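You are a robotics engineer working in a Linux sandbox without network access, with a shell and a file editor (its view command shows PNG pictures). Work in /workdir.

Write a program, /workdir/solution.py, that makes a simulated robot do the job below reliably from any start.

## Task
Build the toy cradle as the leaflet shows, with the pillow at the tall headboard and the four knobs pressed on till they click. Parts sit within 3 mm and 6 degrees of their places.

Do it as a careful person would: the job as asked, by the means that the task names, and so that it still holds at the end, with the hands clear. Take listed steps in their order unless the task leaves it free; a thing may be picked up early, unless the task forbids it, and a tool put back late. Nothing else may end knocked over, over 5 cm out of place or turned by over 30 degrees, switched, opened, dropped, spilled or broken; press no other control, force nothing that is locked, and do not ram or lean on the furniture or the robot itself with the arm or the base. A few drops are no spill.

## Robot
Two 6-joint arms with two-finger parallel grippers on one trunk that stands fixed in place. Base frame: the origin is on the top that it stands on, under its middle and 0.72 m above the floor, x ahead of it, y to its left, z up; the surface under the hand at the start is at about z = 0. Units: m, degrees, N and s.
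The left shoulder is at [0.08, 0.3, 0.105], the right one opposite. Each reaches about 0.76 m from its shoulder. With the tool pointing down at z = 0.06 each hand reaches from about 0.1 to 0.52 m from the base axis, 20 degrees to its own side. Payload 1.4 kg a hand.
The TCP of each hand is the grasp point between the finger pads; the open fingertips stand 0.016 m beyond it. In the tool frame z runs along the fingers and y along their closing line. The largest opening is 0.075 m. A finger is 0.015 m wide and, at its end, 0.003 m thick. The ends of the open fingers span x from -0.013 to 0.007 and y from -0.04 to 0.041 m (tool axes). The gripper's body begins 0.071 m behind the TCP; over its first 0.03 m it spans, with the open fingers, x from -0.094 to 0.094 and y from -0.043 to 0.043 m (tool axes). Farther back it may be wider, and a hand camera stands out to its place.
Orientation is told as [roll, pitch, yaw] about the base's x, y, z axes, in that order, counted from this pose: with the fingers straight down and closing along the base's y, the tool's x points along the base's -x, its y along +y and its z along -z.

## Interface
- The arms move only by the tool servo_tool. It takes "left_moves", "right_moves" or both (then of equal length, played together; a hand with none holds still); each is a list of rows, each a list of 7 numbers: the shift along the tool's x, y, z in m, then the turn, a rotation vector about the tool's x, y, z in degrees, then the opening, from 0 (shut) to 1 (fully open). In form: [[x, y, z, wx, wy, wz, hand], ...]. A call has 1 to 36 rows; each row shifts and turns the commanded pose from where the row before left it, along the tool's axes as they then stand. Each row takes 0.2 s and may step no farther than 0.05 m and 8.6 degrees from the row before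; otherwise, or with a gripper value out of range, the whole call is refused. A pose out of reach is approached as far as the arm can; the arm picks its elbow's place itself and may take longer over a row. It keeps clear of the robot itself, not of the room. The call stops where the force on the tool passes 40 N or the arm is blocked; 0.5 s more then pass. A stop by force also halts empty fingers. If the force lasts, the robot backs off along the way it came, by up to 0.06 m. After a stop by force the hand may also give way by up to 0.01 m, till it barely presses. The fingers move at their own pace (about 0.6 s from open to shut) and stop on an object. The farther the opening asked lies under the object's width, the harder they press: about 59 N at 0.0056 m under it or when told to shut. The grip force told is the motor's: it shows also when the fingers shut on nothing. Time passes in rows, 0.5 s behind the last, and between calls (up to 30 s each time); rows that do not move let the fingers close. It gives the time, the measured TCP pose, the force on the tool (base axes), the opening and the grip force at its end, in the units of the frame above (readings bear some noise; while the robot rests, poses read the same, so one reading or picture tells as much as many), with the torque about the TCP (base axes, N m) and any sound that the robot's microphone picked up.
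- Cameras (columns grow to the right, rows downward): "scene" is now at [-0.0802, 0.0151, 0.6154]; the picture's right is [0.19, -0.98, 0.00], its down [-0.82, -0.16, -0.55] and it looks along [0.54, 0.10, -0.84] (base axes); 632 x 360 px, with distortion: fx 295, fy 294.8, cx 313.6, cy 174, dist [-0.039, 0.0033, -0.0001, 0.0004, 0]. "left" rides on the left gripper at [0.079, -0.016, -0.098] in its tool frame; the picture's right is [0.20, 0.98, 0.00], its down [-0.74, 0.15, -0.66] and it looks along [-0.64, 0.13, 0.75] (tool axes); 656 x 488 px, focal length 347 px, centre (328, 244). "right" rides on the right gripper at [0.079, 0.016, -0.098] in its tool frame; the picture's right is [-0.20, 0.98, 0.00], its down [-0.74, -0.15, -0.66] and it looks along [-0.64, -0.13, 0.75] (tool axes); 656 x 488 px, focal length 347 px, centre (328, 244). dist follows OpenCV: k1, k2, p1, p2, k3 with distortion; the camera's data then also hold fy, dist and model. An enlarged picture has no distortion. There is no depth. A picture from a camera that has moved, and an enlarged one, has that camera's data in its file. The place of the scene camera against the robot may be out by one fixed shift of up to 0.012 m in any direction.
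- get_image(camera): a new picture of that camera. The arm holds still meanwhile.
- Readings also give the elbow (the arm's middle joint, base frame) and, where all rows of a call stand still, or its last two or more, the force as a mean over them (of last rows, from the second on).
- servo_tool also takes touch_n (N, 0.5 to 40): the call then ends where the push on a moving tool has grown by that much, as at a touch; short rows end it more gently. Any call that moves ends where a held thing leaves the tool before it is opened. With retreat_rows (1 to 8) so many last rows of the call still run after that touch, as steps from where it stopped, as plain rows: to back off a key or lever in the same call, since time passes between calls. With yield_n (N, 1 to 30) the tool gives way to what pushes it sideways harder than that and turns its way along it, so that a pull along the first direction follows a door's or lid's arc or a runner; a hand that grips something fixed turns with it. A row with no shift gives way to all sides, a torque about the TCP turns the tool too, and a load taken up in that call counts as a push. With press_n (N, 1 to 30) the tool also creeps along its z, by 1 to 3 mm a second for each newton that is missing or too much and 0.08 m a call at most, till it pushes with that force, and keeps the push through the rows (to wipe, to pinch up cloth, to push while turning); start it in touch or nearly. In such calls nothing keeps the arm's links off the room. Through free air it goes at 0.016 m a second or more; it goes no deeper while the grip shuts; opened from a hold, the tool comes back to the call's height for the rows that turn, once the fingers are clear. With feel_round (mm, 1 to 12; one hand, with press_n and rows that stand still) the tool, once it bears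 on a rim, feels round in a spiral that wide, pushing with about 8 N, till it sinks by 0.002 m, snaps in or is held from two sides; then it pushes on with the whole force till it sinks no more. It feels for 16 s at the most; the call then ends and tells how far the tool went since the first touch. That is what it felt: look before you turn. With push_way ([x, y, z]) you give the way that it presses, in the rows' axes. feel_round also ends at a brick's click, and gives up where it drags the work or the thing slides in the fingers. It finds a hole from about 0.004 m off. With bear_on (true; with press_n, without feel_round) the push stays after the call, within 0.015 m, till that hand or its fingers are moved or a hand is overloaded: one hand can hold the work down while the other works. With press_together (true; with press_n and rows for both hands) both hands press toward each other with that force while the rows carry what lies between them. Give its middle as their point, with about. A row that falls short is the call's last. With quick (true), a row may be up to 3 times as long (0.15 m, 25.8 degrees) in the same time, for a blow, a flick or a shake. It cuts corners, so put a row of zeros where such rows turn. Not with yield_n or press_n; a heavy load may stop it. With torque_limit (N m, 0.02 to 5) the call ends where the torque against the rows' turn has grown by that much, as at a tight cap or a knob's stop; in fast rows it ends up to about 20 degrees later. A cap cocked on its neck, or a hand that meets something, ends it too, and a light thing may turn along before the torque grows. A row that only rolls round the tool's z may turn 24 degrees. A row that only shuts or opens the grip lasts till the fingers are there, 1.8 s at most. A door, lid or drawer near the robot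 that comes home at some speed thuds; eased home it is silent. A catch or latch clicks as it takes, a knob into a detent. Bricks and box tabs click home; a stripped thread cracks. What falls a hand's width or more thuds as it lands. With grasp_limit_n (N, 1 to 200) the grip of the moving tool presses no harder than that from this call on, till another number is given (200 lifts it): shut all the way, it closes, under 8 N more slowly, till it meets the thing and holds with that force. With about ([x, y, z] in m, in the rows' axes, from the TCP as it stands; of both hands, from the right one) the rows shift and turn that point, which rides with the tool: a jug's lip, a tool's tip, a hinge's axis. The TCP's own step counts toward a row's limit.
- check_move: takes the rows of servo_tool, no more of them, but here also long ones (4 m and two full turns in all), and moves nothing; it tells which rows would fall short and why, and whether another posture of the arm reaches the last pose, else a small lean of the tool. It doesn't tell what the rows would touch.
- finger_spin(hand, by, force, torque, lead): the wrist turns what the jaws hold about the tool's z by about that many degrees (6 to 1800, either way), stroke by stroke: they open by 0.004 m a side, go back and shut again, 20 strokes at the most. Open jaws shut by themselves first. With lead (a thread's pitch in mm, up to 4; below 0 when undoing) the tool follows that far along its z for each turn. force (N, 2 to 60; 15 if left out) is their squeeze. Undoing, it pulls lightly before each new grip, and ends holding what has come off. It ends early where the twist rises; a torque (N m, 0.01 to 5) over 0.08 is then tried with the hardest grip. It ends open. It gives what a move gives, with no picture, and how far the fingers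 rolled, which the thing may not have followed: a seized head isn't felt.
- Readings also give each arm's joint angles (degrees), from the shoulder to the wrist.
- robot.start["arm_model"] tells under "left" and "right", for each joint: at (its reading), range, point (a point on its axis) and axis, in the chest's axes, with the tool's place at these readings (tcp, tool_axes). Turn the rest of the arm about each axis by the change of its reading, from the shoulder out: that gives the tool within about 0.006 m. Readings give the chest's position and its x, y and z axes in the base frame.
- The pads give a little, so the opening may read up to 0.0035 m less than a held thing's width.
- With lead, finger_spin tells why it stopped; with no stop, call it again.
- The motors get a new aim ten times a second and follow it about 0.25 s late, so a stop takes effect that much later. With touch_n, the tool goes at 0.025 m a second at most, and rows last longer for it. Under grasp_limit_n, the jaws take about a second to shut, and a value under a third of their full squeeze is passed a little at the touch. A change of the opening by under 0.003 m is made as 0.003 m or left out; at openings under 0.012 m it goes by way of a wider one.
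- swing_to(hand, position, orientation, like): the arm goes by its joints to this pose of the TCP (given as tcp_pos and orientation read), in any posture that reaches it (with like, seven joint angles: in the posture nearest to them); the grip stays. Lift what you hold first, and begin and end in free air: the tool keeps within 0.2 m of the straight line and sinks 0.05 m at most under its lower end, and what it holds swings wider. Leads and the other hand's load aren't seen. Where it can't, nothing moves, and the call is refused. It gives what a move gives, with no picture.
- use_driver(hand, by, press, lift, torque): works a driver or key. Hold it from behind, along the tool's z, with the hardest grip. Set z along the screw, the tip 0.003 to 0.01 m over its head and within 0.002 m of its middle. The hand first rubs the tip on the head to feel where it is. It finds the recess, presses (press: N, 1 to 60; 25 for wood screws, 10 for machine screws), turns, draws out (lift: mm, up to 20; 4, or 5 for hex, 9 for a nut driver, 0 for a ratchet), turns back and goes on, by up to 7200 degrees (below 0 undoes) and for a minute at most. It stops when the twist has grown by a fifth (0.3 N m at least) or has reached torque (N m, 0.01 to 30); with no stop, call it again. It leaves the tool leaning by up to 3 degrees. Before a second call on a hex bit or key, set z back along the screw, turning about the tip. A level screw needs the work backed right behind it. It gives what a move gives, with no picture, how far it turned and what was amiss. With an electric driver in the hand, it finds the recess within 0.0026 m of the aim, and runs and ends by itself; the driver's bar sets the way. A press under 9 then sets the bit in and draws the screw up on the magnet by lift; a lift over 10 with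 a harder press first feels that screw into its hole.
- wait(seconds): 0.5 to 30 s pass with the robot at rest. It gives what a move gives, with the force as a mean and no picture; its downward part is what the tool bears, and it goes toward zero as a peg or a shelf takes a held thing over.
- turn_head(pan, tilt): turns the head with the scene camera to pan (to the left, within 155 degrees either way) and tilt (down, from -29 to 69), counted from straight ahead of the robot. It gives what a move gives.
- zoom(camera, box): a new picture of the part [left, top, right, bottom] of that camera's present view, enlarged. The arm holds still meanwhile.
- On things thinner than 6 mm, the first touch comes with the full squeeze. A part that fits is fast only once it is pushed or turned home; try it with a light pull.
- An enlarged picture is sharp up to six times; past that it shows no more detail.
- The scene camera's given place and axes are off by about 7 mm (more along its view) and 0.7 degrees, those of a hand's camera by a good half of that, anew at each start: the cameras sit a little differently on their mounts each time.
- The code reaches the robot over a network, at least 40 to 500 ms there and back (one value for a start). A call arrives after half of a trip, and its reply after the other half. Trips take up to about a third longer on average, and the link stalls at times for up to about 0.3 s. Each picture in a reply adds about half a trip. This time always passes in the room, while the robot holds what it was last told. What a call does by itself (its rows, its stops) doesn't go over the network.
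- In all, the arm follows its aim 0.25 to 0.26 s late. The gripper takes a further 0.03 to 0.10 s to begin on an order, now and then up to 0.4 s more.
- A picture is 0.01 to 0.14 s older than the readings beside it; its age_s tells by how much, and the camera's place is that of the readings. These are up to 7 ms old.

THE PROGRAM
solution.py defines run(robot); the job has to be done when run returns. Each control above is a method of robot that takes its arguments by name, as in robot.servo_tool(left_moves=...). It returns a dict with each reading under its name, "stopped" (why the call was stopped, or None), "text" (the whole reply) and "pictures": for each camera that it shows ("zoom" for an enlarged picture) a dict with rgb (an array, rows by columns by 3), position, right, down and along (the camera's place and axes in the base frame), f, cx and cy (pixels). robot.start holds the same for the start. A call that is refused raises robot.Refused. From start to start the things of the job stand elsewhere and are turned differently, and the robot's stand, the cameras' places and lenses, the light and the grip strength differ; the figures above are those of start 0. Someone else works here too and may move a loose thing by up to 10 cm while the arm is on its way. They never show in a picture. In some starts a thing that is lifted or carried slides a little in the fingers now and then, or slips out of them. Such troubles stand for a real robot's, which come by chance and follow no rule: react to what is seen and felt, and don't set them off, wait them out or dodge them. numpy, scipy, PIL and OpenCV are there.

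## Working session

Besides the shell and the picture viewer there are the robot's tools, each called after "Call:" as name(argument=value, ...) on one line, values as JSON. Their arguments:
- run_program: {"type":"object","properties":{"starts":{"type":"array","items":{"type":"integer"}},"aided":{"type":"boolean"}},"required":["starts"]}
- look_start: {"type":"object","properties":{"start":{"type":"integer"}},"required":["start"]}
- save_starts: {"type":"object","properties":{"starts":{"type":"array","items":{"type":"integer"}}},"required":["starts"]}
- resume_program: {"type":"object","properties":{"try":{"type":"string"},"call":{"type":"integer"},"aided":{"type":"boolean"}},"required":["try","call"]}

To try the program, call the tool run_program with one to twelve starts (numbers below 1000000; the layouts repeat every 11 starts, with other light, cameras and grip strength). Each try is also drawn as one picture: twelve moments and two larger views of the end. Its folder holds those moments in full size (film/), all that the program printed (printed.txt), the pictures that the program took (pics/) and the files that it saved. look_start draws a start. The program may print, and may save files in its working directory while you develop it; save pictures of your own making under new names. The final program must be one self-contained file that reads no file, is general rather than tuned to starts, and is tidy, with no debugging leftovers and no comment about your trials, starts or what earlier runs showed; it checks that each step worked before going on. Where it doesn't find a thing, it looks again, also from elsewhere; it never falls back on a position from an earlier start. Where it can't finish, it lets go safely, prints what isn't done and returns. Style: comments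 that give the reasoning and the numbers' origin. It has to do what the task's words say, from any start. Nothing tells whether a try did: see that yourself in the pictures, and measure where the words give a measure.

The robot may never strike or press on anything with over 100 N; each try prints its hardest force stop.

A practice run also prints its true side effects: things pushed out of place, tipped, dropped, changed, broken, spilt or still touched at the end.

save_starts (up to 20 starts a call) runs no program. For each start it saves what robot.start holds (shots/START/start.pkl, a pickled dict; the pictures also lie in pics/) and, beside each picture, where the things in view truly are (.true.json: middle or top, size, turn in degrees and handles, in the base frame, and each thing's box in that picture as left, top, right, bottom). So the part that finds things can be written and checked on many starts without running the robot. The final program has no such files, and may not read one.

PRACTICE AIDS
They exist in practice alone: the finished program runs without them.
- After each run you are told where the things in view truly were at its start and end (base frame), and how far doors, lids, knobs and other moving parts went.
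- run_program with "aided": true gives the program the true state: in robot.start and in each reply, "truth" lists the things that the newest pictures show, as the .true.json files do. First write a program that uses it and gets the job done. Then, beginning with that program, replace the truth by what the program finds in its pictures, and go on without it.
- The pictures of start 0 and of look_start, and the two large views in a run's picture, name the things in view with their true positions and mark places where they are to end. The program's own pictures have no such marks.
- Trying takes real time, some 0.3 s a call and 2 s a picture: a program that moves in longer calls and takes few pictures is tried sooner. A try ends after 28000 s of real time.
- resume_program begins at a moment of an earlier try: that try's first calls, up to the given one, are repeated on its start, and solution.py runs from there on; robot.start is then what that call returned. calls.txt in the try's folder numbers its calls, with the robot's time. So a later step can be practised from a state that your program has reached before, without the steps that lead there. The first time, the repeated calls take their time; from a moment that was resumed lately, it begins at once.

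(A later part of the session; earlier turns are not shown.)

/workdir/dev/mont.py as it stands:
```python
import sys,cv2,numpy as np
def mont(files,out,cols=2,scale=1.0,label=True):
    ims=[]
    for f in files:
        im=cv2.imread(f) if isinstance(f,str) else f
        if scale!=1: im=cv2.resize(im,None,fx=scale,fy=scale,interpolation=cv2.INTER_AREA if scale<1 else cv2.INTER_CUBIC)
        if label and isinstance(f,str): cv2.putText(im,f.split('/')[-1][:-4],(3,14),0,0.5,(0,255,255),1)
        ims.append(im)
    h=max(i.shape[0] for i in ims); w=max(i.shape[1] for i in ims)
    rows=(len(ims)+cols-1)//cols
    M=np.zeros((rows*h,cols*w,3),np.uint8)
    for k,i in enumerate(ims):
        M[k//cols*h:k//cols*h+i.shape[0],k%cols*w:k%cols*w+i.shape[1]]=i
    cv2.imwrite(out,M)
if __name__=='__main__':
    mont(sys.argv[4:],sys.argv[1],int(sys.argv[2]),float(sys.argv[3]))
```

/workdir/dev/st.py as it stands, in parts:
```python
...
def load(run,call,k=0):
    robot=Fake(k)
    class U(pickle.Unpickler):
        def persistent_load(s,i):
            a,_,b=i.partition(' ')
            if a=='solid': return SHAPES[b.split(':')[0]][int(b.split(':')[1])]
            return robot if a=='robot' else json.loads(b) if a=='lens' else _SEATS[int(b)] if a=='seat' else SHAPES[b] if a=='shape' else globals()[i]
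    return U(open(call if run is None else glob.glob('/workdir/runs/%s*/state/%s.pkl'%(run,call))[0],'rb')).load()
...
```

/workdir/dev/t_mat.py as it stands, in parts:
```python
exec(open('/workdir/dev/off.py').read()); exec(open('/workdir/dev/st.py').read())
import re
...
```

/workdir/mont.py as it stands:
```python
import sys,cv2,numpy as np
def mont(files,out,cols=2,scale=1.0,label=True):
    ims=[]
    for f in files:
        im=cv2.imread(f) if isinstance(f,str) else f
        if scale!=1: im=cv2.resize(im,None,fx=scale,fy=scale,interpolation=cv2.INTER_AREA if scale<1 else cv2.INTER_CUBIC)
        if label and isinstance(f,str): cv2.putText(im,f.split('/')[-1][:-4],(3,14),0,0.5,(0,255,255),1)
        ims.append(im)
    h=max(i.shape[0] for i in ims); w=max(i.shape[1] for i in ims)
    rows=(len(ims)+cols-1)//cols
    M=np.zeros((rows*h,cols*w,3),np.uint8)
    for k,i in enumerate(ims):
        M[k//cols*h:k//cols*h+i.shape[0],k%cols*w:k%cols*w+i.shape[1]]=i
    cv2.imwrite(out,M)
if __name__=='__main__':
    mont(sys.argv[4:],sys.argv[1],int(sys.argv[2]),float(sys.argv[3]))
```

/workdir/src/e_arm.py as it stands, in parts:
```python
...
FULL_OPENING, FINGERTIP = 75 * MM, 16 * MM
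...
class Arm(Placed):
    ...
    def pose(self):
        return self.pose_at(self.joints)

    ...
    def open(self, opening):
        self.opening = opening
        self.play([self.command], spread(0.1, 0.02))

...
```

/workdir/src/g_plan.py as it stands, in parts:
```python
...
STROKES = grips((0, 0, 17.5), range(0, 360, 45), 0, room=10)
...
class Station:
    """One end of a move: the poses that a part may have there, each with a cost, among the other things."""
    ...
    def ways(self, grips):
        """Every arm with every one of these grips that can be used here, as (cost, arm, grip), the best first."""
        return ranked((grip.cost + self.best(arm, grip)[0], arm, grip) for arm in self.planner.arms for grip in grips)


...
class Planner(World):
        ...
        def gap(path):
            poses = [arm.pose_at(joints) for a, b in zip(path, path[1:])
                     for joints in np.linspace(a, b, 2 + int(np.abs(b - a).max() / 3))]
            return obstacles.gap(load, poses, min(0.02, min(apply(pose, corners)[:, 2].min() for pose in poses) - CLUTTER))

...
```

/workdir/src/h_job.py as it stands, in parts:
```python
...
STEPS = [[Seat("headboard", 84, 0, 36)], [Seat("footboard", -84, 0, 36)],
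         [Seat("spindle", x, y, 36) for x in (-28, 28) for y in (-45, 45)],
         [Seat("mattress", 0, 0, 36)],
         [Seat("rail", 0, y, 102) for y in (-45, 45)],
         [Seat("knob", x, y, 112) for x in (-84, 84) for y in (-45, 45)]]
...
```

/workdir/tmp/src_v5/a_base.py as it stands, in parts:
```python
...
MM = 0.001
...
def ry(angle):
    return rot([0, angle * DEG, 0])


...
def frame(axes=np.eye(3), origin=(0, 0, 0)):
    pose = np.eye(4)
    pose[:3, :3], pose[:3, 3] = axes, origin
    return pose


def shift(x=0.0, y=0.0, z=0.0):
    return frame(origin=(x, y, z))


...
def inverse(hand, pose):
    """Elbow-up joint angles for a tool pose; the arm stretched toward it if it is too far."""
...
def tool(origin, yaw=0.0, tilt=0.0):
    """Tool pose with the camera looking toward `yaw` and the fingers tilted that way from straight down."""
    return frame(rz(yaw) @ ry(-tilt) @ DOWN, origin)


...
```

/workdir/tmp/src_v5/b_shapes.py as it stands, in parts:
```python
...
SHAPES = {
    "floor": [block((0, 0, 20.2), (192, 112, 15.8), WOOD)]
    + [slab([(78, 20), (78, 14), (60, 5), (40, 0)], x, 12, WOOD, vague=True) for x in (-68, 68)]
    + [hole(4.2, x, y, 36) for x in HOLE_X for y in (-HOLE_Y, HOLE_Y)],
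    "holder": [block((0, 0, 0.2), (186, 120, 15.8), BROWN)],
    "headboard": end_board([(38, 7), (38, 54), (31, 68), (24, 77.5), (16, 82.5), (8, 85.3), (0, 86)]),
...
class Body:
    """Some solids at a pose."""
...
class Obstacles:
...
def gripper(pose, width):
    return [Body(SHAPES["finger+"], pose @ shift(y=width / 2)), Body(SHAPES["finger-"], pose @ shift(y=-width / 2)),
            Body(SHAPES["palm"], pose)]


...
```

View /workdir/runs/030_start23/film.png

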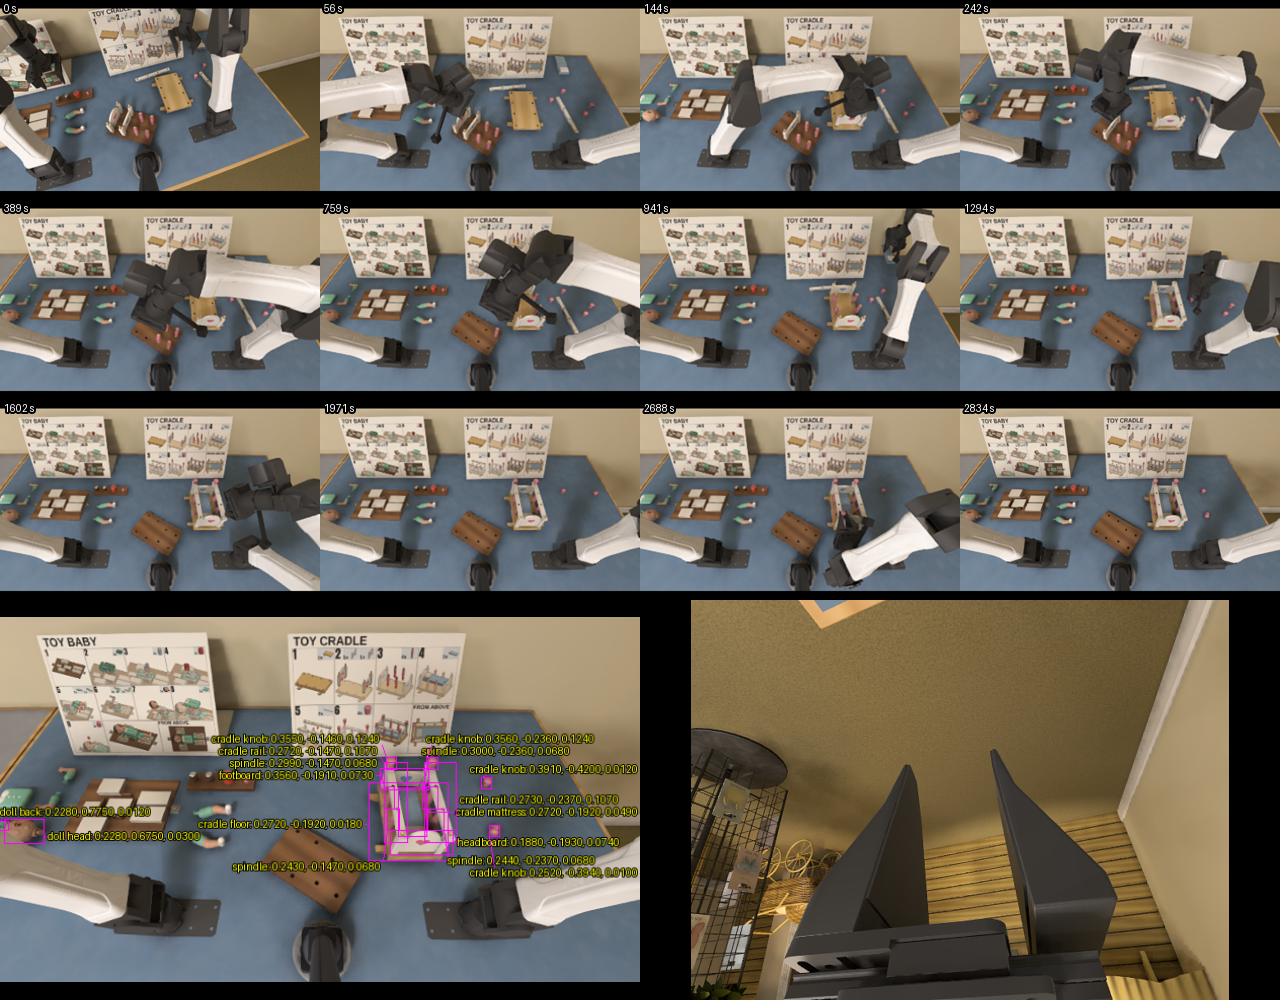

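```bash
cd /workdir; L=runs/030_start24/log.txt; awk '$1>=280 && $1<=530' $L | grep -E "PICK|FIT|SET|SITS|!!|grasp|home_in|lower|misfit|press" | uniq | cut -c1-140 | head -70; tail -32 $L | cut -c1-130
```

```text
 291   home_in left 7.2 miss [0.58 0.57] n 4 hold [ 0.99  0.13 -0.29 -0.09  0.19  0.01]
 293   lower 12.2 went 12.0 F [-1.   0.7  0. ]
 300   misfit 0.20 spindle [ 0.23  0.06 -0.55  0.08  0.25 15.01]
 300 SITS spindle floor (248.1 93.8 0.0 yaw -10.5 lean 0.0) TRUE [0.254, 0.09, 0.018] yaw 168.0 tilt 0 | TRUE [0.218, 0.052, 0.068] yaw -177
 302 PICK mattress right cost 1.6 tilt 20 at [0. 0. 7.] (555.0 -214.9 -0.1 yaw 19.8 lean 0.1)
 316   home_in left 8.0 miss [-0.47  0.53 -0.49  0.52] n 2
 319   lower 8.0 went 6.7 F [-2.5  0.   0.2]
 320   grasp w 40.7 off [ 0.66  0.    1.1   0.    0.13 -0.  ]
 323 FIT mattress [ 0.  0. 36.]
 339   home_in left 6.6 miss [0.04 0.36 0.04 0.33] n 2 hold [ 2.11 -0.1   9.57  0.23  5.76  0.31]
 342   lower 6.6 went 8.5 F [-0.2 -2.3 -0.3]
 348   misfit 1.16 mattress [-3.43  0.52 -0.02 -0.02  0.04  0.05]
 348 !! check_seat Setback the mattress doesn't sit right 
 350   misfit 1.16 mattress [-3.43  0.52 -0.02 -0.02  0.04  0.05]
 360   home_in left 6.4 miss [ 0.41 -0.57] n 2
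 364   lower 8.4 went 5.0 F [-0.3  1.3  4.8]
 364     press [ 0.   0.  -3.5] pinch [248.72  93.91  62.64] F [-0.3  1.3  4.8]
 365     press [ 0.91 -0.35 -3.67] pinch [250.3   93.59  62.5 ] F [-0.6 -0.6  2.8]
 366     press [ 1.28 -0.54 -3.77] pinch [252.96  92.75  62.12] F [-0.5 -0.1  2.8]
 367     press [ 1.58 -0.72 -3.84] pinch [253.37  92.76  61.99] F [-0.6  1.   2.6]
 368     press [ 1.69 -0.85 -3.84] pinch [254.28  92.47  61.64] F [-1.4  2.1  2.3]
 375   misfit 1.18 mattress [-3.51  0.51  0.   -0.04  0.02  0.11]
 375 !! check_seat Setback the mattress doesn't sit right 
 377   misfit 1.18 mattress [-3.51  0.51  0.   -0.04  0.02  0.11]
 389   home_in left 5.9 miss [ 0.07 -0.52] n 3
 393   lower 7.9 went 4.5 F [-1.4  2.1  5.2]
 393     press [ 0.   0.  -3.5] pinch [250.1   95.72  62.64] F [-1.4  2.1  5.2]
 394     press [ 0.67 -0.28 -3.73] pinch [252.94  94.98  62.79] F [0.9 0.8 4.2]
 395     press [ 1.08 -0.61 -3.89] pinch [254.22  95.22  62.46] F [ 0.  -0.9  3.7]
 396     press [ 1.43 -0.9  -4.03] pinch [254.54  95.03  62.33] F [-1.2  0.   4.2]
 397     press [ 1.6 -1.  -4.1] pinch [255.38  94.06  61.97] F [-0.9  0.2  2.2]
 398     press [ 1.72 -1.06 -4.14] pinch [255.69  93.87  61.85] F [-2.   1.3  3.3]
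 405   misfit 1.19 mattress [-3.54  0.57 -0.01 -0.06  0.02  0.1 ]
 405 !! check_seat Setback the mattress doesn't sit right 
 407   misfit 1.19 mattress [-3.54  0.57 -0.01 -0.06  0.02  0.1 ]
 417   home_in left 7.1 miss [ 0.1  -0.64] n 2
 421   lower 9.1 went 5.6 F [-1.6  2.6  5.1]
 421     press [ 0.   0.  -3.5] pinch [250.78  96.47  62.7 ] F [-1.6  2.6  5.1]
 422     press [ 1.   -0.47 -3.73] pinch [251.9   96.4   62.84] F [ 0.5 -0.8  2.6]
 423     press [ 1.2  -0.64 -3.77] pinch [255.92  94.87  61.92] F [-0.5  0.5  3.2]
 424     press [ 1.32 -0.85 -3.83] pinch [256.29  95.05  62.01] F [-1.   1.2  1.8]
 425     press [ 1.51 -0.96 -3.92] pinch [255.91  94.58  62.14] F [-1.6  0.4  3.2]
 432   misfit 1.20 mattress [-3.56  0.63  0.01 -0.05  0.03  0.06]
 432 !! check_seat Setback the mattress doesn't sit right 
 434   misfit 1.20 mattress [-3.56  0.63  0.01 -0.05  0.03  0.06]
 442   home_in left 6.7 miss [ 0.64 -0.46] n 1
 446   lower 8.7 went 5.2 F [-1.   3.3  4.7]
 446     press [ 0.   0.  -3.5] pinch [252.99  96.39  62.69] F [-1.   3.3  4.7]
 447     press [ 0.86 -0.51 -3.74] pinch [254.74  96.28  62.92] F [0.6 0.8 2.7]
 448     press [ 1.4  -0.9  -3.99] pinch [256.37  95.73  62.94] F [-1.1  0.5  3.2]
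 449     press [ 1.71 -1.14 -4.08] pinch [257.53  94.96  62.13] F [-2.5  1.1  1.5]
 456   misfit 1.23 mattress [-3.63  0.65 -0.01 -0.05  0.01  0.16]
 456 !! check_seat Setback the mattress doesn't sit right 
 458   misfit 1.23 mattress [-3.63  0.65 -0.01 -0.05  0.01  0.16]
 468   home_in left 6.4 miss [ 0.67 -0.16] n 2
 472   lower 8.4 went 4.9 F [-1.4  2.5  5.5]
 472     press [ 0.   0.  -3.5] pinch [255.84  97.86  62.78] F [-1.4  2.5  5.5]
 473     press [ 0.87 -0.53 -3.77] pinch [257.5   97.59  63.13] F [0.9 1.2 4. ]
 474     press [ 1.54 -1.02 -4.05] pinch [258.52  97.42  63.18] F [-1.1  1.3  3.6]
 481   misfit 1.26 mattress [-3.71  0.75 -0.02 -0.07  0.    0.22]
 481 !! check_seat Setback the mattress doesn't sit right 
 483   misfit 1.26 mattress [-3.71  0.75 -0.02 -0.07  0.    0.22]
 493   home_in left 6.8 miss [-0.35 -0.15] n 2
 497   lower 8.8 went 4.8 F [-1.8  3.1  4.6]
 497     press [ 0.   0.  -3.5] pinch [254.91 100.04  63.11] F [-1.8  3.1  4.6]
 498     press [ 0.7  -0.3  -3.75] pinch [257.41  98.36  63.39] F [1.  0.2 1.7]
 499     press [ 1.01 -0.39 -3.8 ] pinch [259.37  97.32  62.35] F [0.1 0.4 3.2]
 500     press [ 1.16 -0.59 -3.91] pinch [260.12  97.9   62.65] F [-1.6 -0.9  2. ]
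 501     press [ 1.37 -0.7  -4.01] pinch [259.86  97.42  62.63] F [0.  0.5 2.9]
 502     press [ 1.43 -0.84 -4.07] pinch [260.64  97.53  62.4 ] F [-2.1  2.   2.5]
 865    >> servo_tool None ['heard: snap']
 869 SITS knob floor (256.9 101.9 0.0 yaw -16.5 lean 0.0) TRUE [0.261, 0.096, 0.018] yaw 162.0 tilt 0 | TRUE [0.167, 0.08, 0.124] 
 870 AUDIT
 871       #500 scene sees floor n=350 sup 0.94 fill 0.96 sur 0.8 [ 0.09 -0.   -0.   -0.02 -0.01 -0.29]
 871       #501 scene sees headboard n=67 sup 0.99 fill 0.92 sur 0.7 [ 0.05  0.4   0.09  0.19 -0.31  0.02]
 871   misfit 0.12 headboard [ 0.04  0.36  0.08  0.19 -0.3   0.  ]
 871       #502 scene sees footboard n=82 sup 0.98 fill 0.95 sur 1.0 [-0.31  0.4   0.51  0.5  -0.18  0.26]
 871   misfit 0.23 footboard [-0.29  0.37  0.51  0.5  -0.18  0.26]
 871       #503 scene sees spindle n=20 sup 0.95 fill 0.96 sur 0.4 [ 0.12 -0.12  0.21  0.13  0.35 -0.  ]
 871   misfit 0.09 spindle [ 0.11 -0.11  0.21  0.12  0.35  0.  ]
 871       #504 scene sees spindle n=20 sup 0.80 fill 1.00 sur 1.8 [ 0.53  0.14  3.82 -0.56 -0.47 -0.  ]
 871   misfit 1.28 spindle [ 0.51  0.1   3.81 -0.55 -0.47 -0.01]
 871       #505 scene sees spindle n=21 sup 0.95 fill 0.98 sur 1.6 [ 0.21  0.47  3.32 -0.14  0.27  0.01]
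 871   misfit 1.10 spindle [ 0.19  0.44  3.28 -0.14  0.26  0.  ]
 871       #506 scene sees spindle n=20 sup 1.00 fill 0.98 sur 0.5 [ 0.1  -0.06  0.34 -0.34  0.48 -0.  ]
 871   misfit 0.12 spindle [ 0.09 -0.06  0.34 -0.34  0.48 -0.  ]
 871       #507 scene sees mattress n=70 sup 0.89 fill 0.92 sur 1.1 [ 0.34 -0.43 -0.37  0.74  0.53  0.24]
 871   misfit 1.05 mattress [-3.09  0.51 -0.37  0.67  0.55  0.23]
 871       #508 scene sees rail n=83 sup 0.94 fill 0.98 sur 0.6 [ 0.16 -0.32  0.27  0.19 -0.09  0.05]
 871   misfit 0.14 rail [  -0.15    0.3     0.26   -0.15   -0.29 -179.95]
 871       #509 scene sees rail n=109 sup 0.98 fill 0.99 sur 0.1 [ 0.04  0.02 -0.07  0.01  0.14  0.03]
 871   misfit 0.03 rail [  -0.04   -0.02   -0.07    0.22   -0.01 -179.97]
 871       #510 scene sees knob n=26 sup 1.00 fill 1.00 sur 0.4 [-0.02  0.13  0.79 -0.14 -0.04  0.01]
 871   misfit 0.27 knob [-0.01  0.12  0.79 -0.14 -0.04  0.  ]
 871       #511 scene sees knob n=25 sup 0.96 fill 1.00 sur 0.5 [-0.07  0.25  0.18 -0.23 -0.22  0.01]
 871   misfit 0.10 knob [-0.07  0.23  0.18 -0.23 -0.22  0.  ]
 871       #512 scene sees knob n=25 sup 0.96 fill 1.00 sur 0.5 [-0.2   0.2   0.37 -0.24 -0.22 -0.  ]
 871   misfit 0.15 knob [-0.18  0.19  0.37 -0.24 -0.21  0.  ]
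 871       #513 scene sees knob n=30 sup 0.87 fill 1.00 sur 0.8 [-0.01  0.04 -0.09 -1.05 -0.56  0.01]
 871   misfit 0.20 knob [-0.01  0.04 -0.09 -1.05 -0.56  0.01]
 871 NOTE audit ['spindle seems out of place', 'spindle seems out of place', 'mattress seems out of place']
 871 END clock 2426.5 cpu 85
```

```bash
cd /workdir; L=runs/030_start26/log.txt; awk '($1>=436 && $1<=452)' $L | grep -v "settle err" | cut -c1-150;  awk '$1>=680' $L | grep -E "PICK|FIT|SET|SITS|!!|grasp|home_in|lower|sink|stopover|seek|snap" | cut -c1-170 | head -50
```

```text
 437       #297 scene sees rail n=338 sup 0.99 fill 1.00 sur 0.9 [-0.04 -0.06  0.05  0.   -0.02  0.  ]
 438       #298 left sees rail n=73 sup 1.00 fill 1.00 sur 0.8 [-0.71  0.5   0.61  0.04  0.12  0.15]
 439       #299 left sees rail n=74 sup 1.00 fill 1.00 sur 1.1 [-0.61  0.11  0.21  0.01  0.08  0.28]
 444       #300 left sees rail n=201 sup 0.00 fill 0.00 sur 0.1 [ 0.03  0.04 -0.18 -0.   -0.    0.02]
 444       #301 left sees rail n=203 sup 0.00 fill 0.00 sur 0.3 +3 [ 0.81  0.08 -0.33  0.   -0.02  0.02]
 444       #302 left sees rail n=168 sup 0.00 fill 0.00 sur 1.4 +15 [ -1.61 -10.14   0.11   0.01  -0.01  12.74]
 444       see -> 0.0 rail
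 444 !! pick Setback the rail isn't where it was 
 450       #303 scene sees floor n=136 sup 0.75 fill 0.93 sur 0.4 [ 0.03 -0.01 -0.   -0.    0.    0.04]
 450       #304 scene sees holder n=57 sup 1.00 fill 0.96 sur 0.3 [-0.38 -0.78 -0.    0.    0.   -0.08]
 450       #305 scene sees knob n=9 sup 0.78 fill 1.00 sur 0.1 [-0.    0.02 -0.   -0.   -0.   -0.07]
 450       see -> None knob
 450       #306 scene sees knob n=7 sup 0.00 fill 1.00 sur 0.0 [0. 0. 0. 0. 0. 0.]
 450       see -> None knob
 450       #307 scene sees knob n=8 sup 0.88 fill 1.00 sur 0.2 [-0.03 -0.   -0.    0.   -0.   -0.29]
 450       see -> None knob
 450       #308 scene sees knob n=9 sup 0.56 fill 1.00 sur 0.1 [-0.01  0.   -0.   -0.   -0.   -0.11]
 450       see -> None knob
 450 guess [('1.12', '(127.0 123.0 0.0 yaw 84.0 lean 0.0)'), ('0.93', '(124.0 87.0 0.0 yaw 84.0 lean 0.0)'), ('0.92', '(133.0 159.0 0.0 yaw 84.0 lean 
 450 guess [('0.98', '(118.0 120.0 0.0 yaw 84.0 lean 0.0)'), ('0.83', '(112.0 84.0 0.0 yaw 84.0 lean 0.0)'), ('0.81', '(121.0 156.0 0.0 yaw 84.0 lean 
 450 guess [('1.07', '(124.0 123.0 0.0 yaw 84.0 lean 0.0)'), ('0.90', '(121.0 87.0 0.0 yaw 84.0 lean 0.0)'), ('0.87', '(127.0 159.0 0.0 yaw 84.0 lean 
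 450 guess [('0.96', '(112.0 117.0 0.0 yaw 84.0 lean 0.0)'), ('0.83', '(109.0 81.0 0.0 yaw 84.0 lean 0.0)'), ('0.79', '(115.0 153.0 0.0 yaw 84.0 lean 
 451       #309 scene sees rail n=340 sup 1.00 fill 1.00 sur 0.4 [-0.23 -0.72  0.04  0.01 -0.02  1.43]
 451       #310 scene sees rail n=340 sup 1.00 fill 1.00 sur 0.4 [ 0.22  0.72  0.04 -0.01  0.01  1.43]
 451       #311 scene sees rail n=340 sup 1.00 fill 1.00 sur 0.1 [-0.2  -0.7  -0.1   0.59 -0.28  1.51]
 451       #312 scene sees rail n=340 sup 1.00 fill 1.00 sur 0.1 [ 0.19  0.7  -0.15 -0.76  0.33  1.53]
 451 seek rail True (127.7 122.7 0.0 yaw 85.4 lean 0.0)
 451 PICK rail right cost 0.1 tilt 20 at [0.  0.  3.5] (127.7 122.7 0.0 yaw 85.4 lean 0.0)
 689   home_in left 6.5 miss [-0.31  0.02 -0.44  0.15] n 1
 690   lower 6.5 went 7.0 F [-0.1 -0.4  0.1]
 691   grasp w 18.2 off [-0.4   0.   -0.62  0.    0.02  0.  ]
 692 !! pick Setback stopped in row 17 (right hand): the held thing left the tool; the commanded pose is now the measured one 
 698 seek knob True (236.7 -301.1 10.6 yaw 53.0 lean 98.7)
 699 stopover 11.171068292734372
 699 PICK knob right cost 7.3 tilt 70 at [ 2.82  0.   13.97] (236.7 -301.1 10.6 yaw 53.0 lean 98.7)
 711   home_in left 6.5 miss [0.07 0.45 0.04 0.4 ] n 1
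 713   lower 6.5 went 4.6 F [-0.2  0.6 -0.2]
 714   grasp w 18.2 off [-0.7  -0.   -0.09  0.   -0.14  0.  ]
 717 FIT knob [ 84.  45. 112.]
 736   home_in left 6.4 miss [-0.6  -0.21] n 4 hold [-0.06 -0.06  0.31  0.05 -0.09 -0.17]
 739   lower 11.4 went 11.3 F [-0.4 -1.5  0.6]
 741   sink h 1.9 off [-2.05 -0.67  0.01  0.06 -0.11  0.06] F [1.  0.5 0.4]
 746 !! fit_in Setback stopped in row 2 (right hand): the arm was blocked; the commanded pose is now the measured one 
 751 FIT knob [ 84.  45. 112.]
 776   home_in left 8.0 miss [0.47 0.61] n 6 hold [-0.1  -0.11  0.42  0.08 -0.5  -0.22]
 779   lower 13.0 went 12.6 F [-1.2  0.2  1.1]
 781   sink h 1.9 off [-1.74 -0.21 -0.58 -0.03 -0.39  0.03] F [-0.6  0.   0.2]
 786 !! fit_in Setback stopped in row 2 (right hand): the arm was blocked; the commanded pose is now the measured one 
 791 FIT knob [ 84.  45. 112.]
 801   home_in left 7.2 miss [0.32 0.03] n 1 hold [ 0.01 -0.09  0.31  0.09 -0.71 -0.26]
 803   lower 12.2 went 11.8 F [-0.6 -0.6  0.8]
 805   sink h 2.1 off [-2.1   0.22 -0.16 -0.15 -0.19  0.07] F [-0.5 -0.8  0.5]
 810 !! fit_in Setback stopped in row 2 (right hand): the arm was blocked; the commanded pose is now the measured one 
 815 FIT knob [ 84.  45. 112.]
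 825   home_in left 6.6 miss [-0.29 -0.36] n 1 hold [-0.01 -0.1   0.34  0.09 -0.83 -0.27]
 827   lower 11.6 went 10.6 F [-0.8 -0.1  1. ]
 829   sink h 1.5 off [-1.66  0.03  0.53 -0.3  -0.62  0.09] F [0.  0.4 1.9]
 834 !! fit_in Setback stopped in row 2 (right hand): the arm was blocked; the commanded pose is now the measured one 
 839 FIT knob [ 84.  45. 112.]
 855   home_in left 6.4 miss [-0.42  0.44] n 3 hold [-0.03 -0.11  0.38  0.11 -0.97 -0.34]
 858   lower 11.4 went 11.2 F [ 0.  -0.7  0.5]
 860   sink h 1.6 off [-1.85 -0.12  0.4   0.01 -0.21 -0.04] F [ 0.1 -0.1  0.8]
 865 !! fit_in Setback stopped in row 2 (right hand): the arm was blocked; the commanded pose is now the measured one 
 871 !! put_aside Setback stopped in row 8 (right hand): the held thing left the tool; the commanded pose is now the measured one 
 877 seek knob True (-0.8 -137.5 8.4 yaw -78.2 lean 83.4)
 878 stopover inf
 878 !! advance Setback there is no way to bring the knob 
 881 stopover inf
 881 !! advance Setback there is no way to bring the knob 
 884 stopover inf
 884 !! advance Setback there is no way to bring the knob 
 887 stopover inf
 887 !! advance Setback there is no way to bring the knob 
 890 stopover inf
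 890 !! advance Setback there is no way to bring the knob 
 893 stopover inf
 893 !! advance Setback there is no way to bring the knob 
 896 stopover inf
```

```bash
cd /workdir; L=runs/030_start24/log.txt; awk '$1>=323 && $1<=364' $L | grep -v "settle err" | cut -c1-130; ls runs/030_start24/state | sort -n | tr '\n' ' '; cat dev/st.py | head -50
```

```text
 323       #211 scene sees mattress n=158 sup 0.90 fill 0.99 sur 2.4 [ 0.86 -1.3  -1.93 -0.7  -0.08 -0.29]
 323 FIT mattress [ 0.  0. 36.]
 325       #212 scene sees floor n=277 sup 0.90 fill 0.97 sur 0.7 [-0.07  0.02  0.   -0.    0.    0.04]
 326       #213 right sees floor n=219 sup 0.90 fill 0.97 sur 4.4 [ 5.74 -2.84  2.72  0.24  0.58 -0.12]
 327       #214 right sees floor n=219 sup 0.90 fill 0.96 sur 2.7 [ 5.55 -2.91  2.74  0.22  0.68 -0.09]
 327       #215 right sees mattress n=179 sup 0.57 fill 0.98 sur 2.2 [ 0.06 -0.05 -0.04  0.15  0.23  0.04]
 327       #216 right sees mattress n=187 sup 0.83 fill 1.00 sur 1.9 +5 [ 0.75 -0.74 -3.93 -0.52  2.76 -0.2 ]
 328       #217 scene sees floor n=257 sup 0.92 fill 0.98 sur 0.8 [-0.04 -0.05  0.   -0.    0.    0.04]
 328       #218 scene sees mattress n=19 sup 1.00 fill 0.94 sur 0.1 [-0.01  0.02  0.    0.   -0.01  0.02]
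 328       see -> None mattress
 330       #219 right sees floor n=226 sup 0.88 fill 0.95 sur 1.8 [-0.4   0.61  0.33  0.23  0.02 -0.08]
 330       #220 right sees mattress n=186 sup 0.85 fill 1.00 sur 0.8 [-0.03  0.04  0.01  0.21  0.08  0.03]
 331       #221 scene sees floor n=251 sup 0.89 fill 0.97 sur 0.3 [-0.01  0.    0.   -0.01  0.    0.01]
 331       #222 scene sees mattress n=21 sup 1.00 fill 0.96 sur 0.2 [ 0.   -0.03 -0.01  0.01 -0.01  0.02]
 335       #223 right sees floor n=295 sup 0.83 fill 0.96 sur 1.6 [-0.54 -0.2   0.8  -0.25 -0.12 -0.22]
 335       #224 right sees mattress n=160 sup 0.88 fill 1.00 sur 0.8 [-0.05 -0.06  0.06 -0.07  0.02 -0.02]
 336       #225 scene sees floor n=193 sup 0.89 fill 0.97 sur 0.7 [ 0.04 -0.01  0.01 -0.    0.   -0.02]
 336       #226 scene sees mattress n=22 sup 0.95 fill 0.97 sur 0.5 [-0.01  0.08  0.02 -0.01  0.01 -0.03]
 338       #227 right sees floor n=293 sup 0.80 fill 0.97 sur 0.9 [ 0.29 -0.07 -0.01 -0.03 -0.01 -0.01]
 338       #228 right sees floor n=296 sup 0.81 fill 0.97 sur 0.3 +3 [ 0.25 -0.08  0.03 -0.03  0.   -0.01]
 338       #229 right sees floor n=296 sup 0.80 fill 0.97 sur 0.6 +15 [ 0.35 -0.09  0.04 -0.04 -0.04 -0.  ]
 338       #230 right sees mattress n=160 sup 0.86 fill 1.00 sur 0.8 [-0.03 -0.06  0.02 -0.07  0.   -0.01]
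 339       #231 scene sees floor n=193 sup 0.87 fill 0.96 sur 0.6 [ 0.02  0.01  0.01 -0.    0.   -0.02]
 339       #232 scene sees mattress n=22 sup 0.91 fill 0.96 sur 0.6 [-0.01  0.08  0.03 -0.01  0.01 -0.02]
 339   home_in left 6.6 miss [0.04 0.36 0.04 0.33] n 2 hold [ 2.11 -0.1   9.57  0.23  5.76  0.31]
 342   lower 6.6 went 8.5 F [-0.2 -2.3 -0.3]
 345       #233 right sees floor n=347 sup 0.93 fill 0.93 sur 1.1 [-0.44  0.6   0.06  0.18  0.2   0.13]
 345       #234 right sees mattress n=150 sup 0.99 fill 0.99 sur 1.1 [-3.8   0.51 -0.01  0.01  0.08  0.06]
 346       #235 scene sees floor n=273 sup 0.89 fill 0.96 sur 0.5 [-0.26 -0.07  0.   -0.01  0.   -0.11]
 346       #236 scene sees mattress n=76 sup 0.70 fill 0.93 sur 0.7 [ 0.19  0.07 -0.   -0.01  0.01 -0.01]
 348       #237 scene sees floor n=272 sup 0.93 fill 0.94 sur 0.6 [ 0.02  0.07  0.   -0.   -0.   -0.  ]
 348       #238 scene sees mattress n=111 sup 0.82 fill 0.91 sur 0.2 [ 0.23 -0.02 -0.01 -0.02 -0.   -0.02]
 348   misfit 1.16 mattress [-3.43  0.52 -0.02 -0.02  0.04  0.05]
 348 !! check_seat Setback the mattress doesn't sit right 
 350   misfit 1.16 mattress [-3.43  0.52 -0.02 -0.02  0.04  0.05]
 350   misfit 1.16 mattress [-3.43  0.52 -0.02 -0.02  0.04  0.05]
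 350   misfit 1.16 mattress [-3.43  0.52 -0.02 -0.02  0.04  0.05]
 352       #239 scene sees floor n=428 sup 0.92 fill 0.94 sur 0.9 [-0.04  0.06  0.01 -0.01 -0.   -0.  ]
 353       #240 left sees floor n=351 sup 0.91 fill 0.95 sur 1.2 [-2.09  0.25 -0.26 -0.04  0.29 -0.13]
 354       #241 left sees floor n=346 sup 0.91 fill 0.95 sur 1.1 [-2.02  0.22 -0.19 -0.03  0.29 -0.11]
 358       #242 left sees floor n=492 sup 0.92 fill 0.95 sur 1.1 [-1.15  0.17  0.1  -0.04  0.18 -0.09]
 360       #243 left sees floor n=252 sup 0.88 fill 0.92 sur 2.0 [ 0.36  0.41  0.24 -0.02  0.02  0.1 ]
 360   home_in left 6.4 miss [ 0.41 -0.57] n 2
 364   lower 8.4 went 5.0 F [-0.3  1.3  4.8]
 364     press [ 0.   0.  -3.5] pinch [248.72  93.91  62.64] F [-0.3  1.3  4.8]
18.pkl 66.pkl 109.pkl 161.pkl 205.pkl 251.pkl 300.pkl 350.pkl 377.pkl 407.pkl 434.pkl 458.pkl 483.pkl 511.pkl 561.pkl 612.pkl 668.pkl 731.pkl 804.pkl # offline access to saved states: exec after off.py
import io
_SEATS=sum(STEPS,[])
def load(run,call,k=0):
    robot=Fake(k)
    class U(pickle.Unpickler):
        def persistent_load(s,i):
            a,_,b=i.partition(' ')
            if a=='solid': return SHAPES[b.split(':')[0]][int(b.split(':')[1])]
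            return robot if a=='robot' else json.loads(b) if a=='lens' else _SEATS[int(b)] if a=='seat' else SHAPES[b] if a=='shape' else globals()[i]
    return U(open(call if run is None else glob.glob('/workdir/runs/%s*/state/%s.pkl'%(run,call))[0],'rb')).load()
def tw(x): return np.r_[x[:3]*1000,x[3:]/DEG]
def draw(fit,s=1):
    im=cv2.resize(fit.shot.rgb[:,:,::-1].astype(np.uint8),None,fx=s,fy=s,interpolation=cv2.INTER_CUBIC); m=fit.marks
    if len(m)>=8:
        for u,h in zip(m.shot.project(m.points)[0],fit.hits): cv2.circle(im,tuple(((u+.5)*s*4-2).round().astype(int)),4,(0,255,0) if h else (0,0,255),-1,cv2.LINE_AA,2)
    return im

import zlib,os
_CRC={}
def picture(run,crc):
    d='/workdir/runs/'+run
    if run not in _CRC:
        if not os.path.exists(d+'/crc.json'): json.dump({zlib.crc32(np.ascontiguousarray(cv2.imread(f)[:,:,::-1]).tobytes()):f for f in glob.glob(d+'/pics/*.png')},open(d+'/crc.json','w'))
        _CRC[run]=json.load(open(d+'/crc.json'))
    return cv2.imread(_CRC[run][str(crc)])[:,:,::-1].copy()
def refit(run,n,prior=None):
    d=load(None,'/workdir/runs/%s/fits/%03d.pkl'%(run,n)); m=d['middle']+.5
    s=shot_of(run,d)
    return Fit(s,d['bodies'],d['others'],d['anchor'],d['prior'] if prior is None else prior),d

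_TINT={}; NOTINT=[0]
def shot_of(run,d):
    cam=d['t'].split()[1]; m=d['middle']+.5
    if (run,cam) not in _TINT: _TINT[run,cam]=colour_cast(loadpic('/workdir/runs/%s/pics/000_%s'%(run.replace('027','026'),cam)))
    return Shot(dict(rgb=picture(run,d['crc']),f=d['f'],cx=m[0],cy=m[1]),d['pose'],_TINT[run,cam]*(1-NOTINT[0]))
```

```bash
cd /workdir; R=runs/030_start24/fits; python3 mont.py tmp/m.png 2 0.9 $R/227.jpg $R/230.jpg $R/234.jpg $R/243.jpg; cat dev/off.py | head -30
```

```text
import sys,glob,json,pickle,time
sys.path.insert(0,'/workdir/dev')
for f in sorted(glob.glob('/workdir/src/*.py')): exec(compile(open(f).read(),f,'exec'))
from mont import mont
np.set_printoptions(precision=2,suppress=True,linewidth=170)
def campose(p): return frame(Rotation.from_matrix(np.array([p['right'],p['down'],p['along']]).T).as_matrix(),p['position'])
def brief(P): return '(%.0f %.0f %.0f y%.0f)'%(*(P[:3,3]*1000),heading(P[:3,0]))
def loadpic(f):
    p=json.load(open(f+'.json')); p['rgb']=cv2.imread(f+'.png')[:,:,::-1].copy(); return p
class Fake:
    class Refused(Exception): pass
    def __init__(s,k): s.start=pickle.load(open('/workdir/shots/%d/start.pkl'%k,'rb'))
def world(k,cls=None):
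    w=(cls or World)(Fake(k)); p=loadpic(sorted(glob.glob('/workdir/runs/013_start%d/pics/*_zoom.png'%k))[0][:-4])
    w.belief.value[w.scene]=campose(p)
    for arm in w.arms:
        s=SIDE[arm.hand]; arm.joints=arm.command=inverse(arm.hand,tool((0.06,s*0.56,0.2),s*90,20))
    return w,Shot(p,campose(p),w.scene.tint)
def truth(k):
    seen=[]
    for x in glob.glob(f'/workdir/shots/{k}/pics/*.true.json'):
        for t in json.load(open(x))['things']:
            e=(t['name'].replace('cradle ',''),*t['centre'][:2],t['yaw'])
            if e not in seen: seen.append(e)
    if k==1: seen.append(('knob',.262,-.483,0))
    if k==5: seen.append(('knob',.16,-.5,0))
    fb=[e for e in seen if e[0]=='footboard'][0]; H=frame(rz(fb[3]+180),(fb[1],fb[2],0))@shift(-.0211)
    out=[(e[0],frame(rz(e[3]+(180 if e[0]=='mattress' else 0)),(e[1],e[2],0))) for e in seen if e[0] in('floor','mattress','rail','knob')]
    return out+[('holder',H)]
```

View /workdir/tmp/m.png

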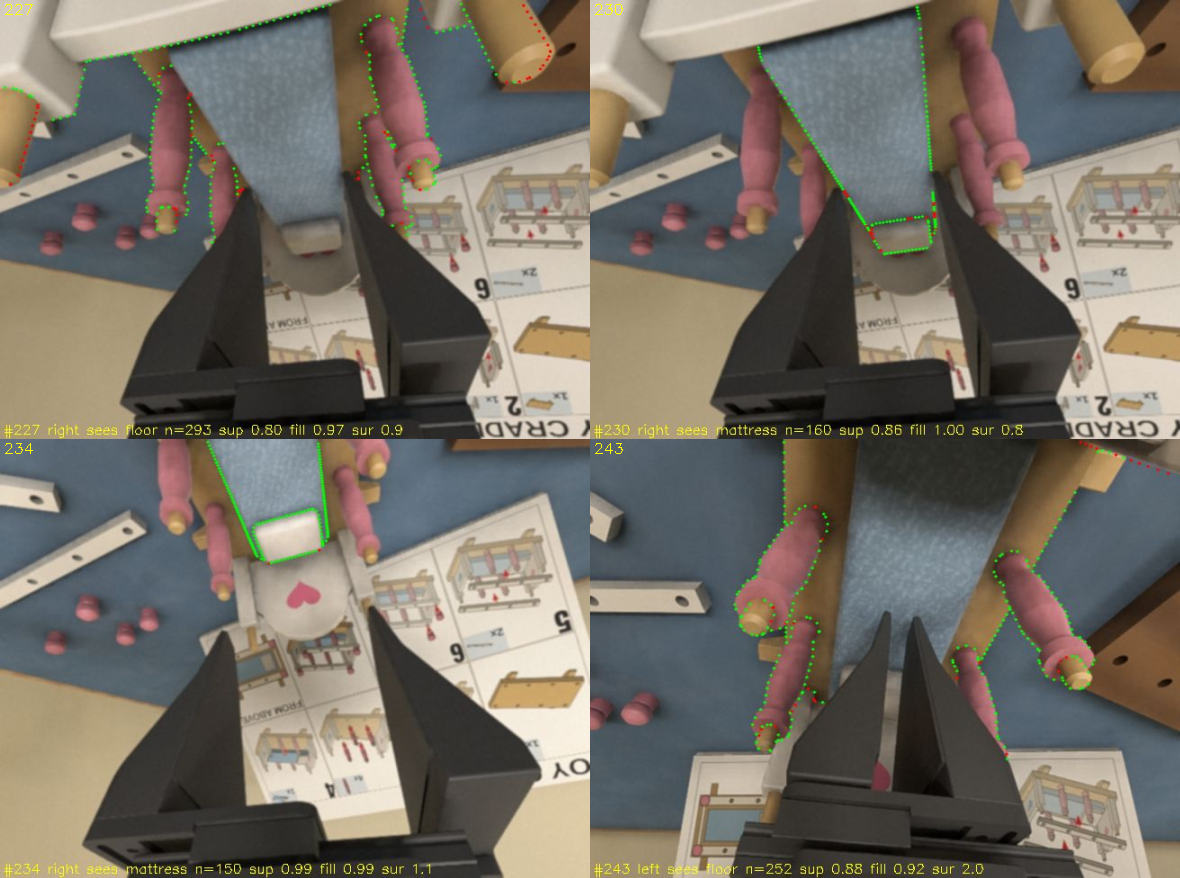

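```bash
cd /workdir; cat > tmp/t1.py <<'E'
exec(open('/workdir/dev/off.py').read())
B=[Body(SHAPES['floor'],np.eye(4))]+[Body(SHAPES[s.kind],s.pose) for st in STEPS[:3] for s in st]
O=Obstacles(B); M=shift(z=.036)
def g(pose,w): return O.gap(gripper(np.eye(4),w*MM),[shift(z=h*MM)@M@pose for h in range(0,100,5)],.008)*1000
print('pillow across y, opening 50, tip z 21')
for yaw in (0,180):
  for x in (42,47,53,59,64):
    print(yaw,x,[ '%5.1f'%g(tool(np.array([x,0,21])*MM,yaw,t)@shift(z=-FINGERTIP),50) for t in range(-10,51,10)])
print('side, opening 62, tip z 11')
for yaw in (0,180):
  for x in (-56,-5,0,5):
    print(yaw,x,[ '%5.1f'%g(tool(np.array([x,0,11])*MM,yaw,t)@shift(z=-FINGERTIP),62) for t in range(-10,51,10)])
print('shut fingers behind pillow, roll')
for yaw in (90,):
  for roll in (-30,-20,-10,10,20,30):
    print(yaw,roll,[ '%5.1f'%g(frame(ry(roll),np.array([72,0,21.5])*MM)@tool((0,0,0),yaw,t)@shift(z=-FINGERTIP),0) for t in range(-10,51,10)])
print('shut fingers behind pillow, lengthwise')
for yaw in (0,180):
    print(yaw,[ '%5.1f'%g(tool(np.array([72,0,25])*MM,yaw,t)@shift(z=-FINGERTIP),0) for t in range(-30,71,10)])
print('shut fingers beside the mattress')
for yaw in (0,45,90,135,180,225,270,315):
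    print(yaw,[ '%5.1f'%g(tool(np.array([0,36,8])*MM,yaw,t)@shift(z=-FINGERTIP),0) for t in range(-10,51,10)])
print('shut fingers beside the pillow')
for yaw in (0,45,90,135,180,225,270,315):
    print(yaw,[ '%5.1f'%g(tool(np.array([50,29,19])*MM,yaw,t)@shift(z=-FINGERTIP),0) for t in range(-10,51,10)])
E
python3 tmp/t1.py
```

```text
pillow across y, opening 50, tip z 21
0 42 [' -3.4', ' -2.8', ' -1.2', ' -1.3', ' -2.0', ' -2.0', ' -0.4']
0 47 [' -2.9', ' -3.3', ' -2.0', ' -2.2', ' -2.0', ' -2.0', ' -2.0']
0 53 [' -3.1', ' -2.9', ' -3.1', ' -2.3', ' -2.0', ' -2.0', ' -2.0']
0 59 [' -2.8', ' -3.3', ' -3.5', ' -3.0', ' -2.0', ' -2.0', ' -2.7']
0 64 [' -3.5', ' -3.3', ' -3.4', ' -3.2', ' -2.0', ' -2.0', ' -3.2']
180 42 [' -1.4', ' -0.3', '  0.1', '  1.6', ' -0.1', ' -4.7', ' -5.0']
180 47 [' -1.2', ' -0.7', '  0.4', '  2.2', ' -1.3', ' -5.0', ' -5.0']
180 53 [' -0.8', ' -0.8', '  0.8', ' -1.0', ' -3.3', ' -4.8', ' -3.8']
180 59 [' -1.2', ' -0.8', '  1.1', ' -2.8', ' -2.8', ' -2.7', ' -2.7']
180 64 [' -1.3', ' -0.8', ' -0.1', ' -3.2', ' -3.5', ' -3.4', ' -3.0']
side, opening 62, tip z 11
0 -56 [' -2.3', ' -3.0', ' -2.9', ' -2.0', ' -5.3', ' -5.4', ' -3.9']
0 -5 [' -2.9', ' -3.0', ' -4.4', ' -3.4', ' -5.6', ' -2.5', ' -2.7']
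0 0 [' -0.2', ' -3.0', ' -2.9', ' -1.7', ' -5.4', ' -5.5', ' -3.4']
0 5 [' -1.4', ' -2.9', ' -1.2', ' -3.9', ' -3.3', ' -6.4', ' -6.1']
180 -56 [' -3.0', ' -3.0', ' -3.9', ' -4.4', ' -2.0', ' -3.2', ' -0.2']
180 -5 [' -1.4', ' -2.9', ' -1.2', ' -3.9', ' -0.2', ' -6.4', ' -6.1']
180 0 [' -2.3', ' -3.0', ' -2.9', ' -4.0', ' -5.4', ' -5.5', ' -3.4']
180 5 [' -2.9', ' -3.0', ' -4.4', ' -1.0', ' -5.6', ' -2.5', ' -2.7']
shut fingers behind pillow, roll
90 -30 [' -4.2', ' -3.5', ' -2.8', '  3.4', ' -2.3', ' -4.5', ' -2.6']
90 -20 [' -1.6', ' -0.4', '  1.8', '  5.0', ' -0.8', ' -0.2', ' -3.3']
90 -10 [' -2.3', ' -1.5', ' -1.5', ' -2.0', ' -1.7', ' -1.7', ' -5.4']
90 10 [' -3.5', ' -3.4', ' -3.5', ' -3.5', ' -3.5', ' -3.8', ' -5.4']
90 20 [' -6.1', ' -4.7', ' -3.5', ' -3.4', ' -3.2', ' -3.9', ' -6.3']
90 30 [' -4.7', ' -3.5', ' -3.5', ' -3.4', ' -3.5', ' -3.8', ' -5.4']
shut fingers behind pillow, lengthwise
0 [' -3.4', ' -2.9', ' -3.1', ' -3.4', ' -3.0', ' -3.1', ' -3.4', ' -2.0', ' -2.0', ' -7.8', ' -7.8']
180 ['-10.0', '  1.7', '  3.0', '  3.0', ' -3.4', ' -3.4', ' -3.1', ' -3.2', ' -3.4', ' -3.4', ' -3.3']
shut fingers beside the mattress
0 [' -3.3', ' -1.1', ' -6.6', ' -3.5', ' -3.6', ' -5.1', ' -6.5']
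45 [' -1.2', ' -1.8', ' -0.2', ' -0.3', ' -1.4', ' -9.4', ' -0.4']
90 [' -0.3', ' -0.0', '  1.1', '  2.9', '  4.7', '  4.5', ' -6.8']
135 [' -1.2', ' -1.8', ' -3.1', ' -0.3', ' -1.4', ' -8.8', ' -2.9']
180 [' -0.0', ' -5.8', ' -6.6', ' -2.4', ' -3.6', ' -5.1', ' -2.8']
225 [' -0.3', ' -1.5', '  0.0', ' -3.5', ' -6.7', ' -1.3', ' -4.9']
270 [' -1.4', '  2.0', ' -0.3', '  0.2', '  1.5', '  3.0', '  3.8']
315 [' -3.3', ' -1.5', '  0.0', ' -3.5', ' -6.7', ' -1.0', ' -4.9']
shut fingers beside the pillow
0 [' -3.2', ' -3.0', ' -3.4', ' -3.9', ' -3.3', ' -5.6', ' -5.6']
45 [' -3.4', ' -4.4', ' -3.5', '  0.1', ' -4.6', ' -4.2', ' -5.1']
90 [' -1.6', ' -0.8', '  0.5', '  2.3', '  3.7', '  3.1', ' -0.4']
135 [' -5.2', ' -4.6', ' -3.2', ' -0.4', ' -3.0', ' -3.4', ' -3.3']
180 [' -1.0', ' -1.3', ' -3.8', ' -1.5', ' -3.8', ' -6.8', ' -5.0']
225 ['  3.7', '  3.8', '  2.4', '  1.1', ' -3.7', ' -5.3', ' -5.9']
270 [' -2.0', '  4.7', ' -0.7', ' -1.9', ' -1.5', ' -0.6', '  0.9']
315 [' -3.5', ' -3.5', ' -3.5', ' -1.3', ' -3.9', ' -3.9', ' -1.1']
```

```bash
cd /workdir; cat > tmp/t2.py <<'E'
exec(open('/workdir/dev/off.py').read()); exec(open('/workdir/dev/st.py').read())
for run,call in (('030_start24',350),('029_start18',364)):
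    w=load(run,call); m=[t for t in w.things if t.kind=='mattress'][0]; seat=STEPS[3][0]
    st=Station(w,m,w.floor.pose()@seat.pose,False)
    for c,a,g in st.ways(STROKES)[:2]:
        k=STROKES.index(g); print(run,'%.1f'%c,a.hand,'yaw',45*(k//7),'tilt',-20+10*(k%7),inverse(a.hand,w.floor.pose()@seat.pose@g.hold))
E
python3 tmp/t2.py; for r in 028_start17 028_start19 027_start20; do echo $r; grep -B8 "SITS mattress" runs/$r/log.txt >/dev/null; awk '/doesn.t sit right/{on=1} /SITS mattress/{on=0} on' runs/$r/log.txt | grep -E "lower|press|misfit" | uniq | cut -c1-110 | head -16; done
```

```text
030_start24 2.5 left yaw 0 tilt 0 [ 42.47  10.77 105.54  63.66  90.02  32.33]
030_start24 5.2 right yaw 180 tilt 0 [ 70.04  36.23  69.45  74.31  90.03 -99.83]
029_start18 3.2 right yaw 180 tilt 0 [ 26.45   4.8  112.38  62.82  90.01  69.64]
029_start18 3.6 right yaw 0 tilt 0 [ 44.26   1.01 116.39  62.61  90.01 -92.55]
028_start17
 359   lower 9.0 went 9.3 F [-1.   0.5  1.2]
 359     press [ 0.  0. -3.] pinch [301.16 112.03  59.04] F [-1.   0.5  1.2]
 360     press [ 0.16 -1.03 -3.  ] pinch [301.18 111.3   59.6 ] F [ 0.1 -0.2  1.3]
 361     press [ 0.11 -1.37 -3.  ] pinch [302.25 107.82  59.1 ] F [-1.3  0.7  0.6]
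 362     press [ 0.15 -1.44 -3.  ] pinch [301.75 106.5   59.17] F [-0.4  1.3  0.5]
 369   misfit 0.52 mattress [-1.56  0.15 -0.1   0.03 -0.13 -0.13]
028_start19
 325   lower 8.4 went 8.3 F [-1.9  1.3  1.3]
 325     press [ 0.  0. -3.] pinch [348.5  109.78  59.89] F [-1.9  1.3  1.3]
 326     press [ 0.11 -1.06 -3.  ] pinch [348.7  108.32  60.14] F [-0.7  0.5  1. ]
 327     press [ 0.16 -1.43 -3.  ] pinch [348.96 104.86  60.44] F [-0.2  0.3  1.1]
 334   misfit 0.34 mattress [-1.02 -0.02 -0.1   0.13 -0.2   0.01]
027_start20
 369 NOTE press 2 from [-4.45  2.51 35.97] to 3 0
 381   lower 9.0 went 8.7 F [-0.7  1.1  1.8]
 381     press [ 0  0 -2] pinch [329.03  83.82  59.55] F [-0.7  1.1  1.8]
 382     press [-1.58  0.58 -2.  ] pinch [329.88  84.42  58.74] F [ 0.8 -1.4  2.1]
 383     press [-2.21  0.86 -2.  ] pinch [325.15  85.88  59.28] F [ 1.6 -1.   1.7]
 390   misfit 1.61 mattress [-4.65  1.32 -0.01  0.04  0.12 -0.48]
 392 NOTE press 7 from [-1.65  1.32 35.99] to -1 0
 404   lower 6.2 went 6.1 F [-1.7  1.8  1. ]
 404     press [ 0  0 -7] pinch [330.04  83.63  59.45] F [-1.7  1.8  1. ]
 405     press [-0.23  0.18 -7.  ] pinch [330.71  84.11  57.17] F [0.6 0.8 1.8]
 406     press [-0.35  0.39 -7.  ] pinch [330.21  84.    56.89] F [-0.1 -0.2  1.6]
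 407     press [-0.54  0.57 -7.  ] pinch [330.5   84.09  56.07] F [1.1 0.2 5.7]
 408     press [-0.52  0.77 -7.  ] pinch [329.49  84.    56.01] F [-0.6  0.6  2.4]
 415   misfit 0.50 mattress [-0.6   1.37 -0.01  0.03  0.13 -0.5 ]
 438 NOTE press 4 from [ 0.88  0.21 35.87] to 0 0
 448   lower 9.4 went 9.1 F [-0.4  0.8  0.5]
```

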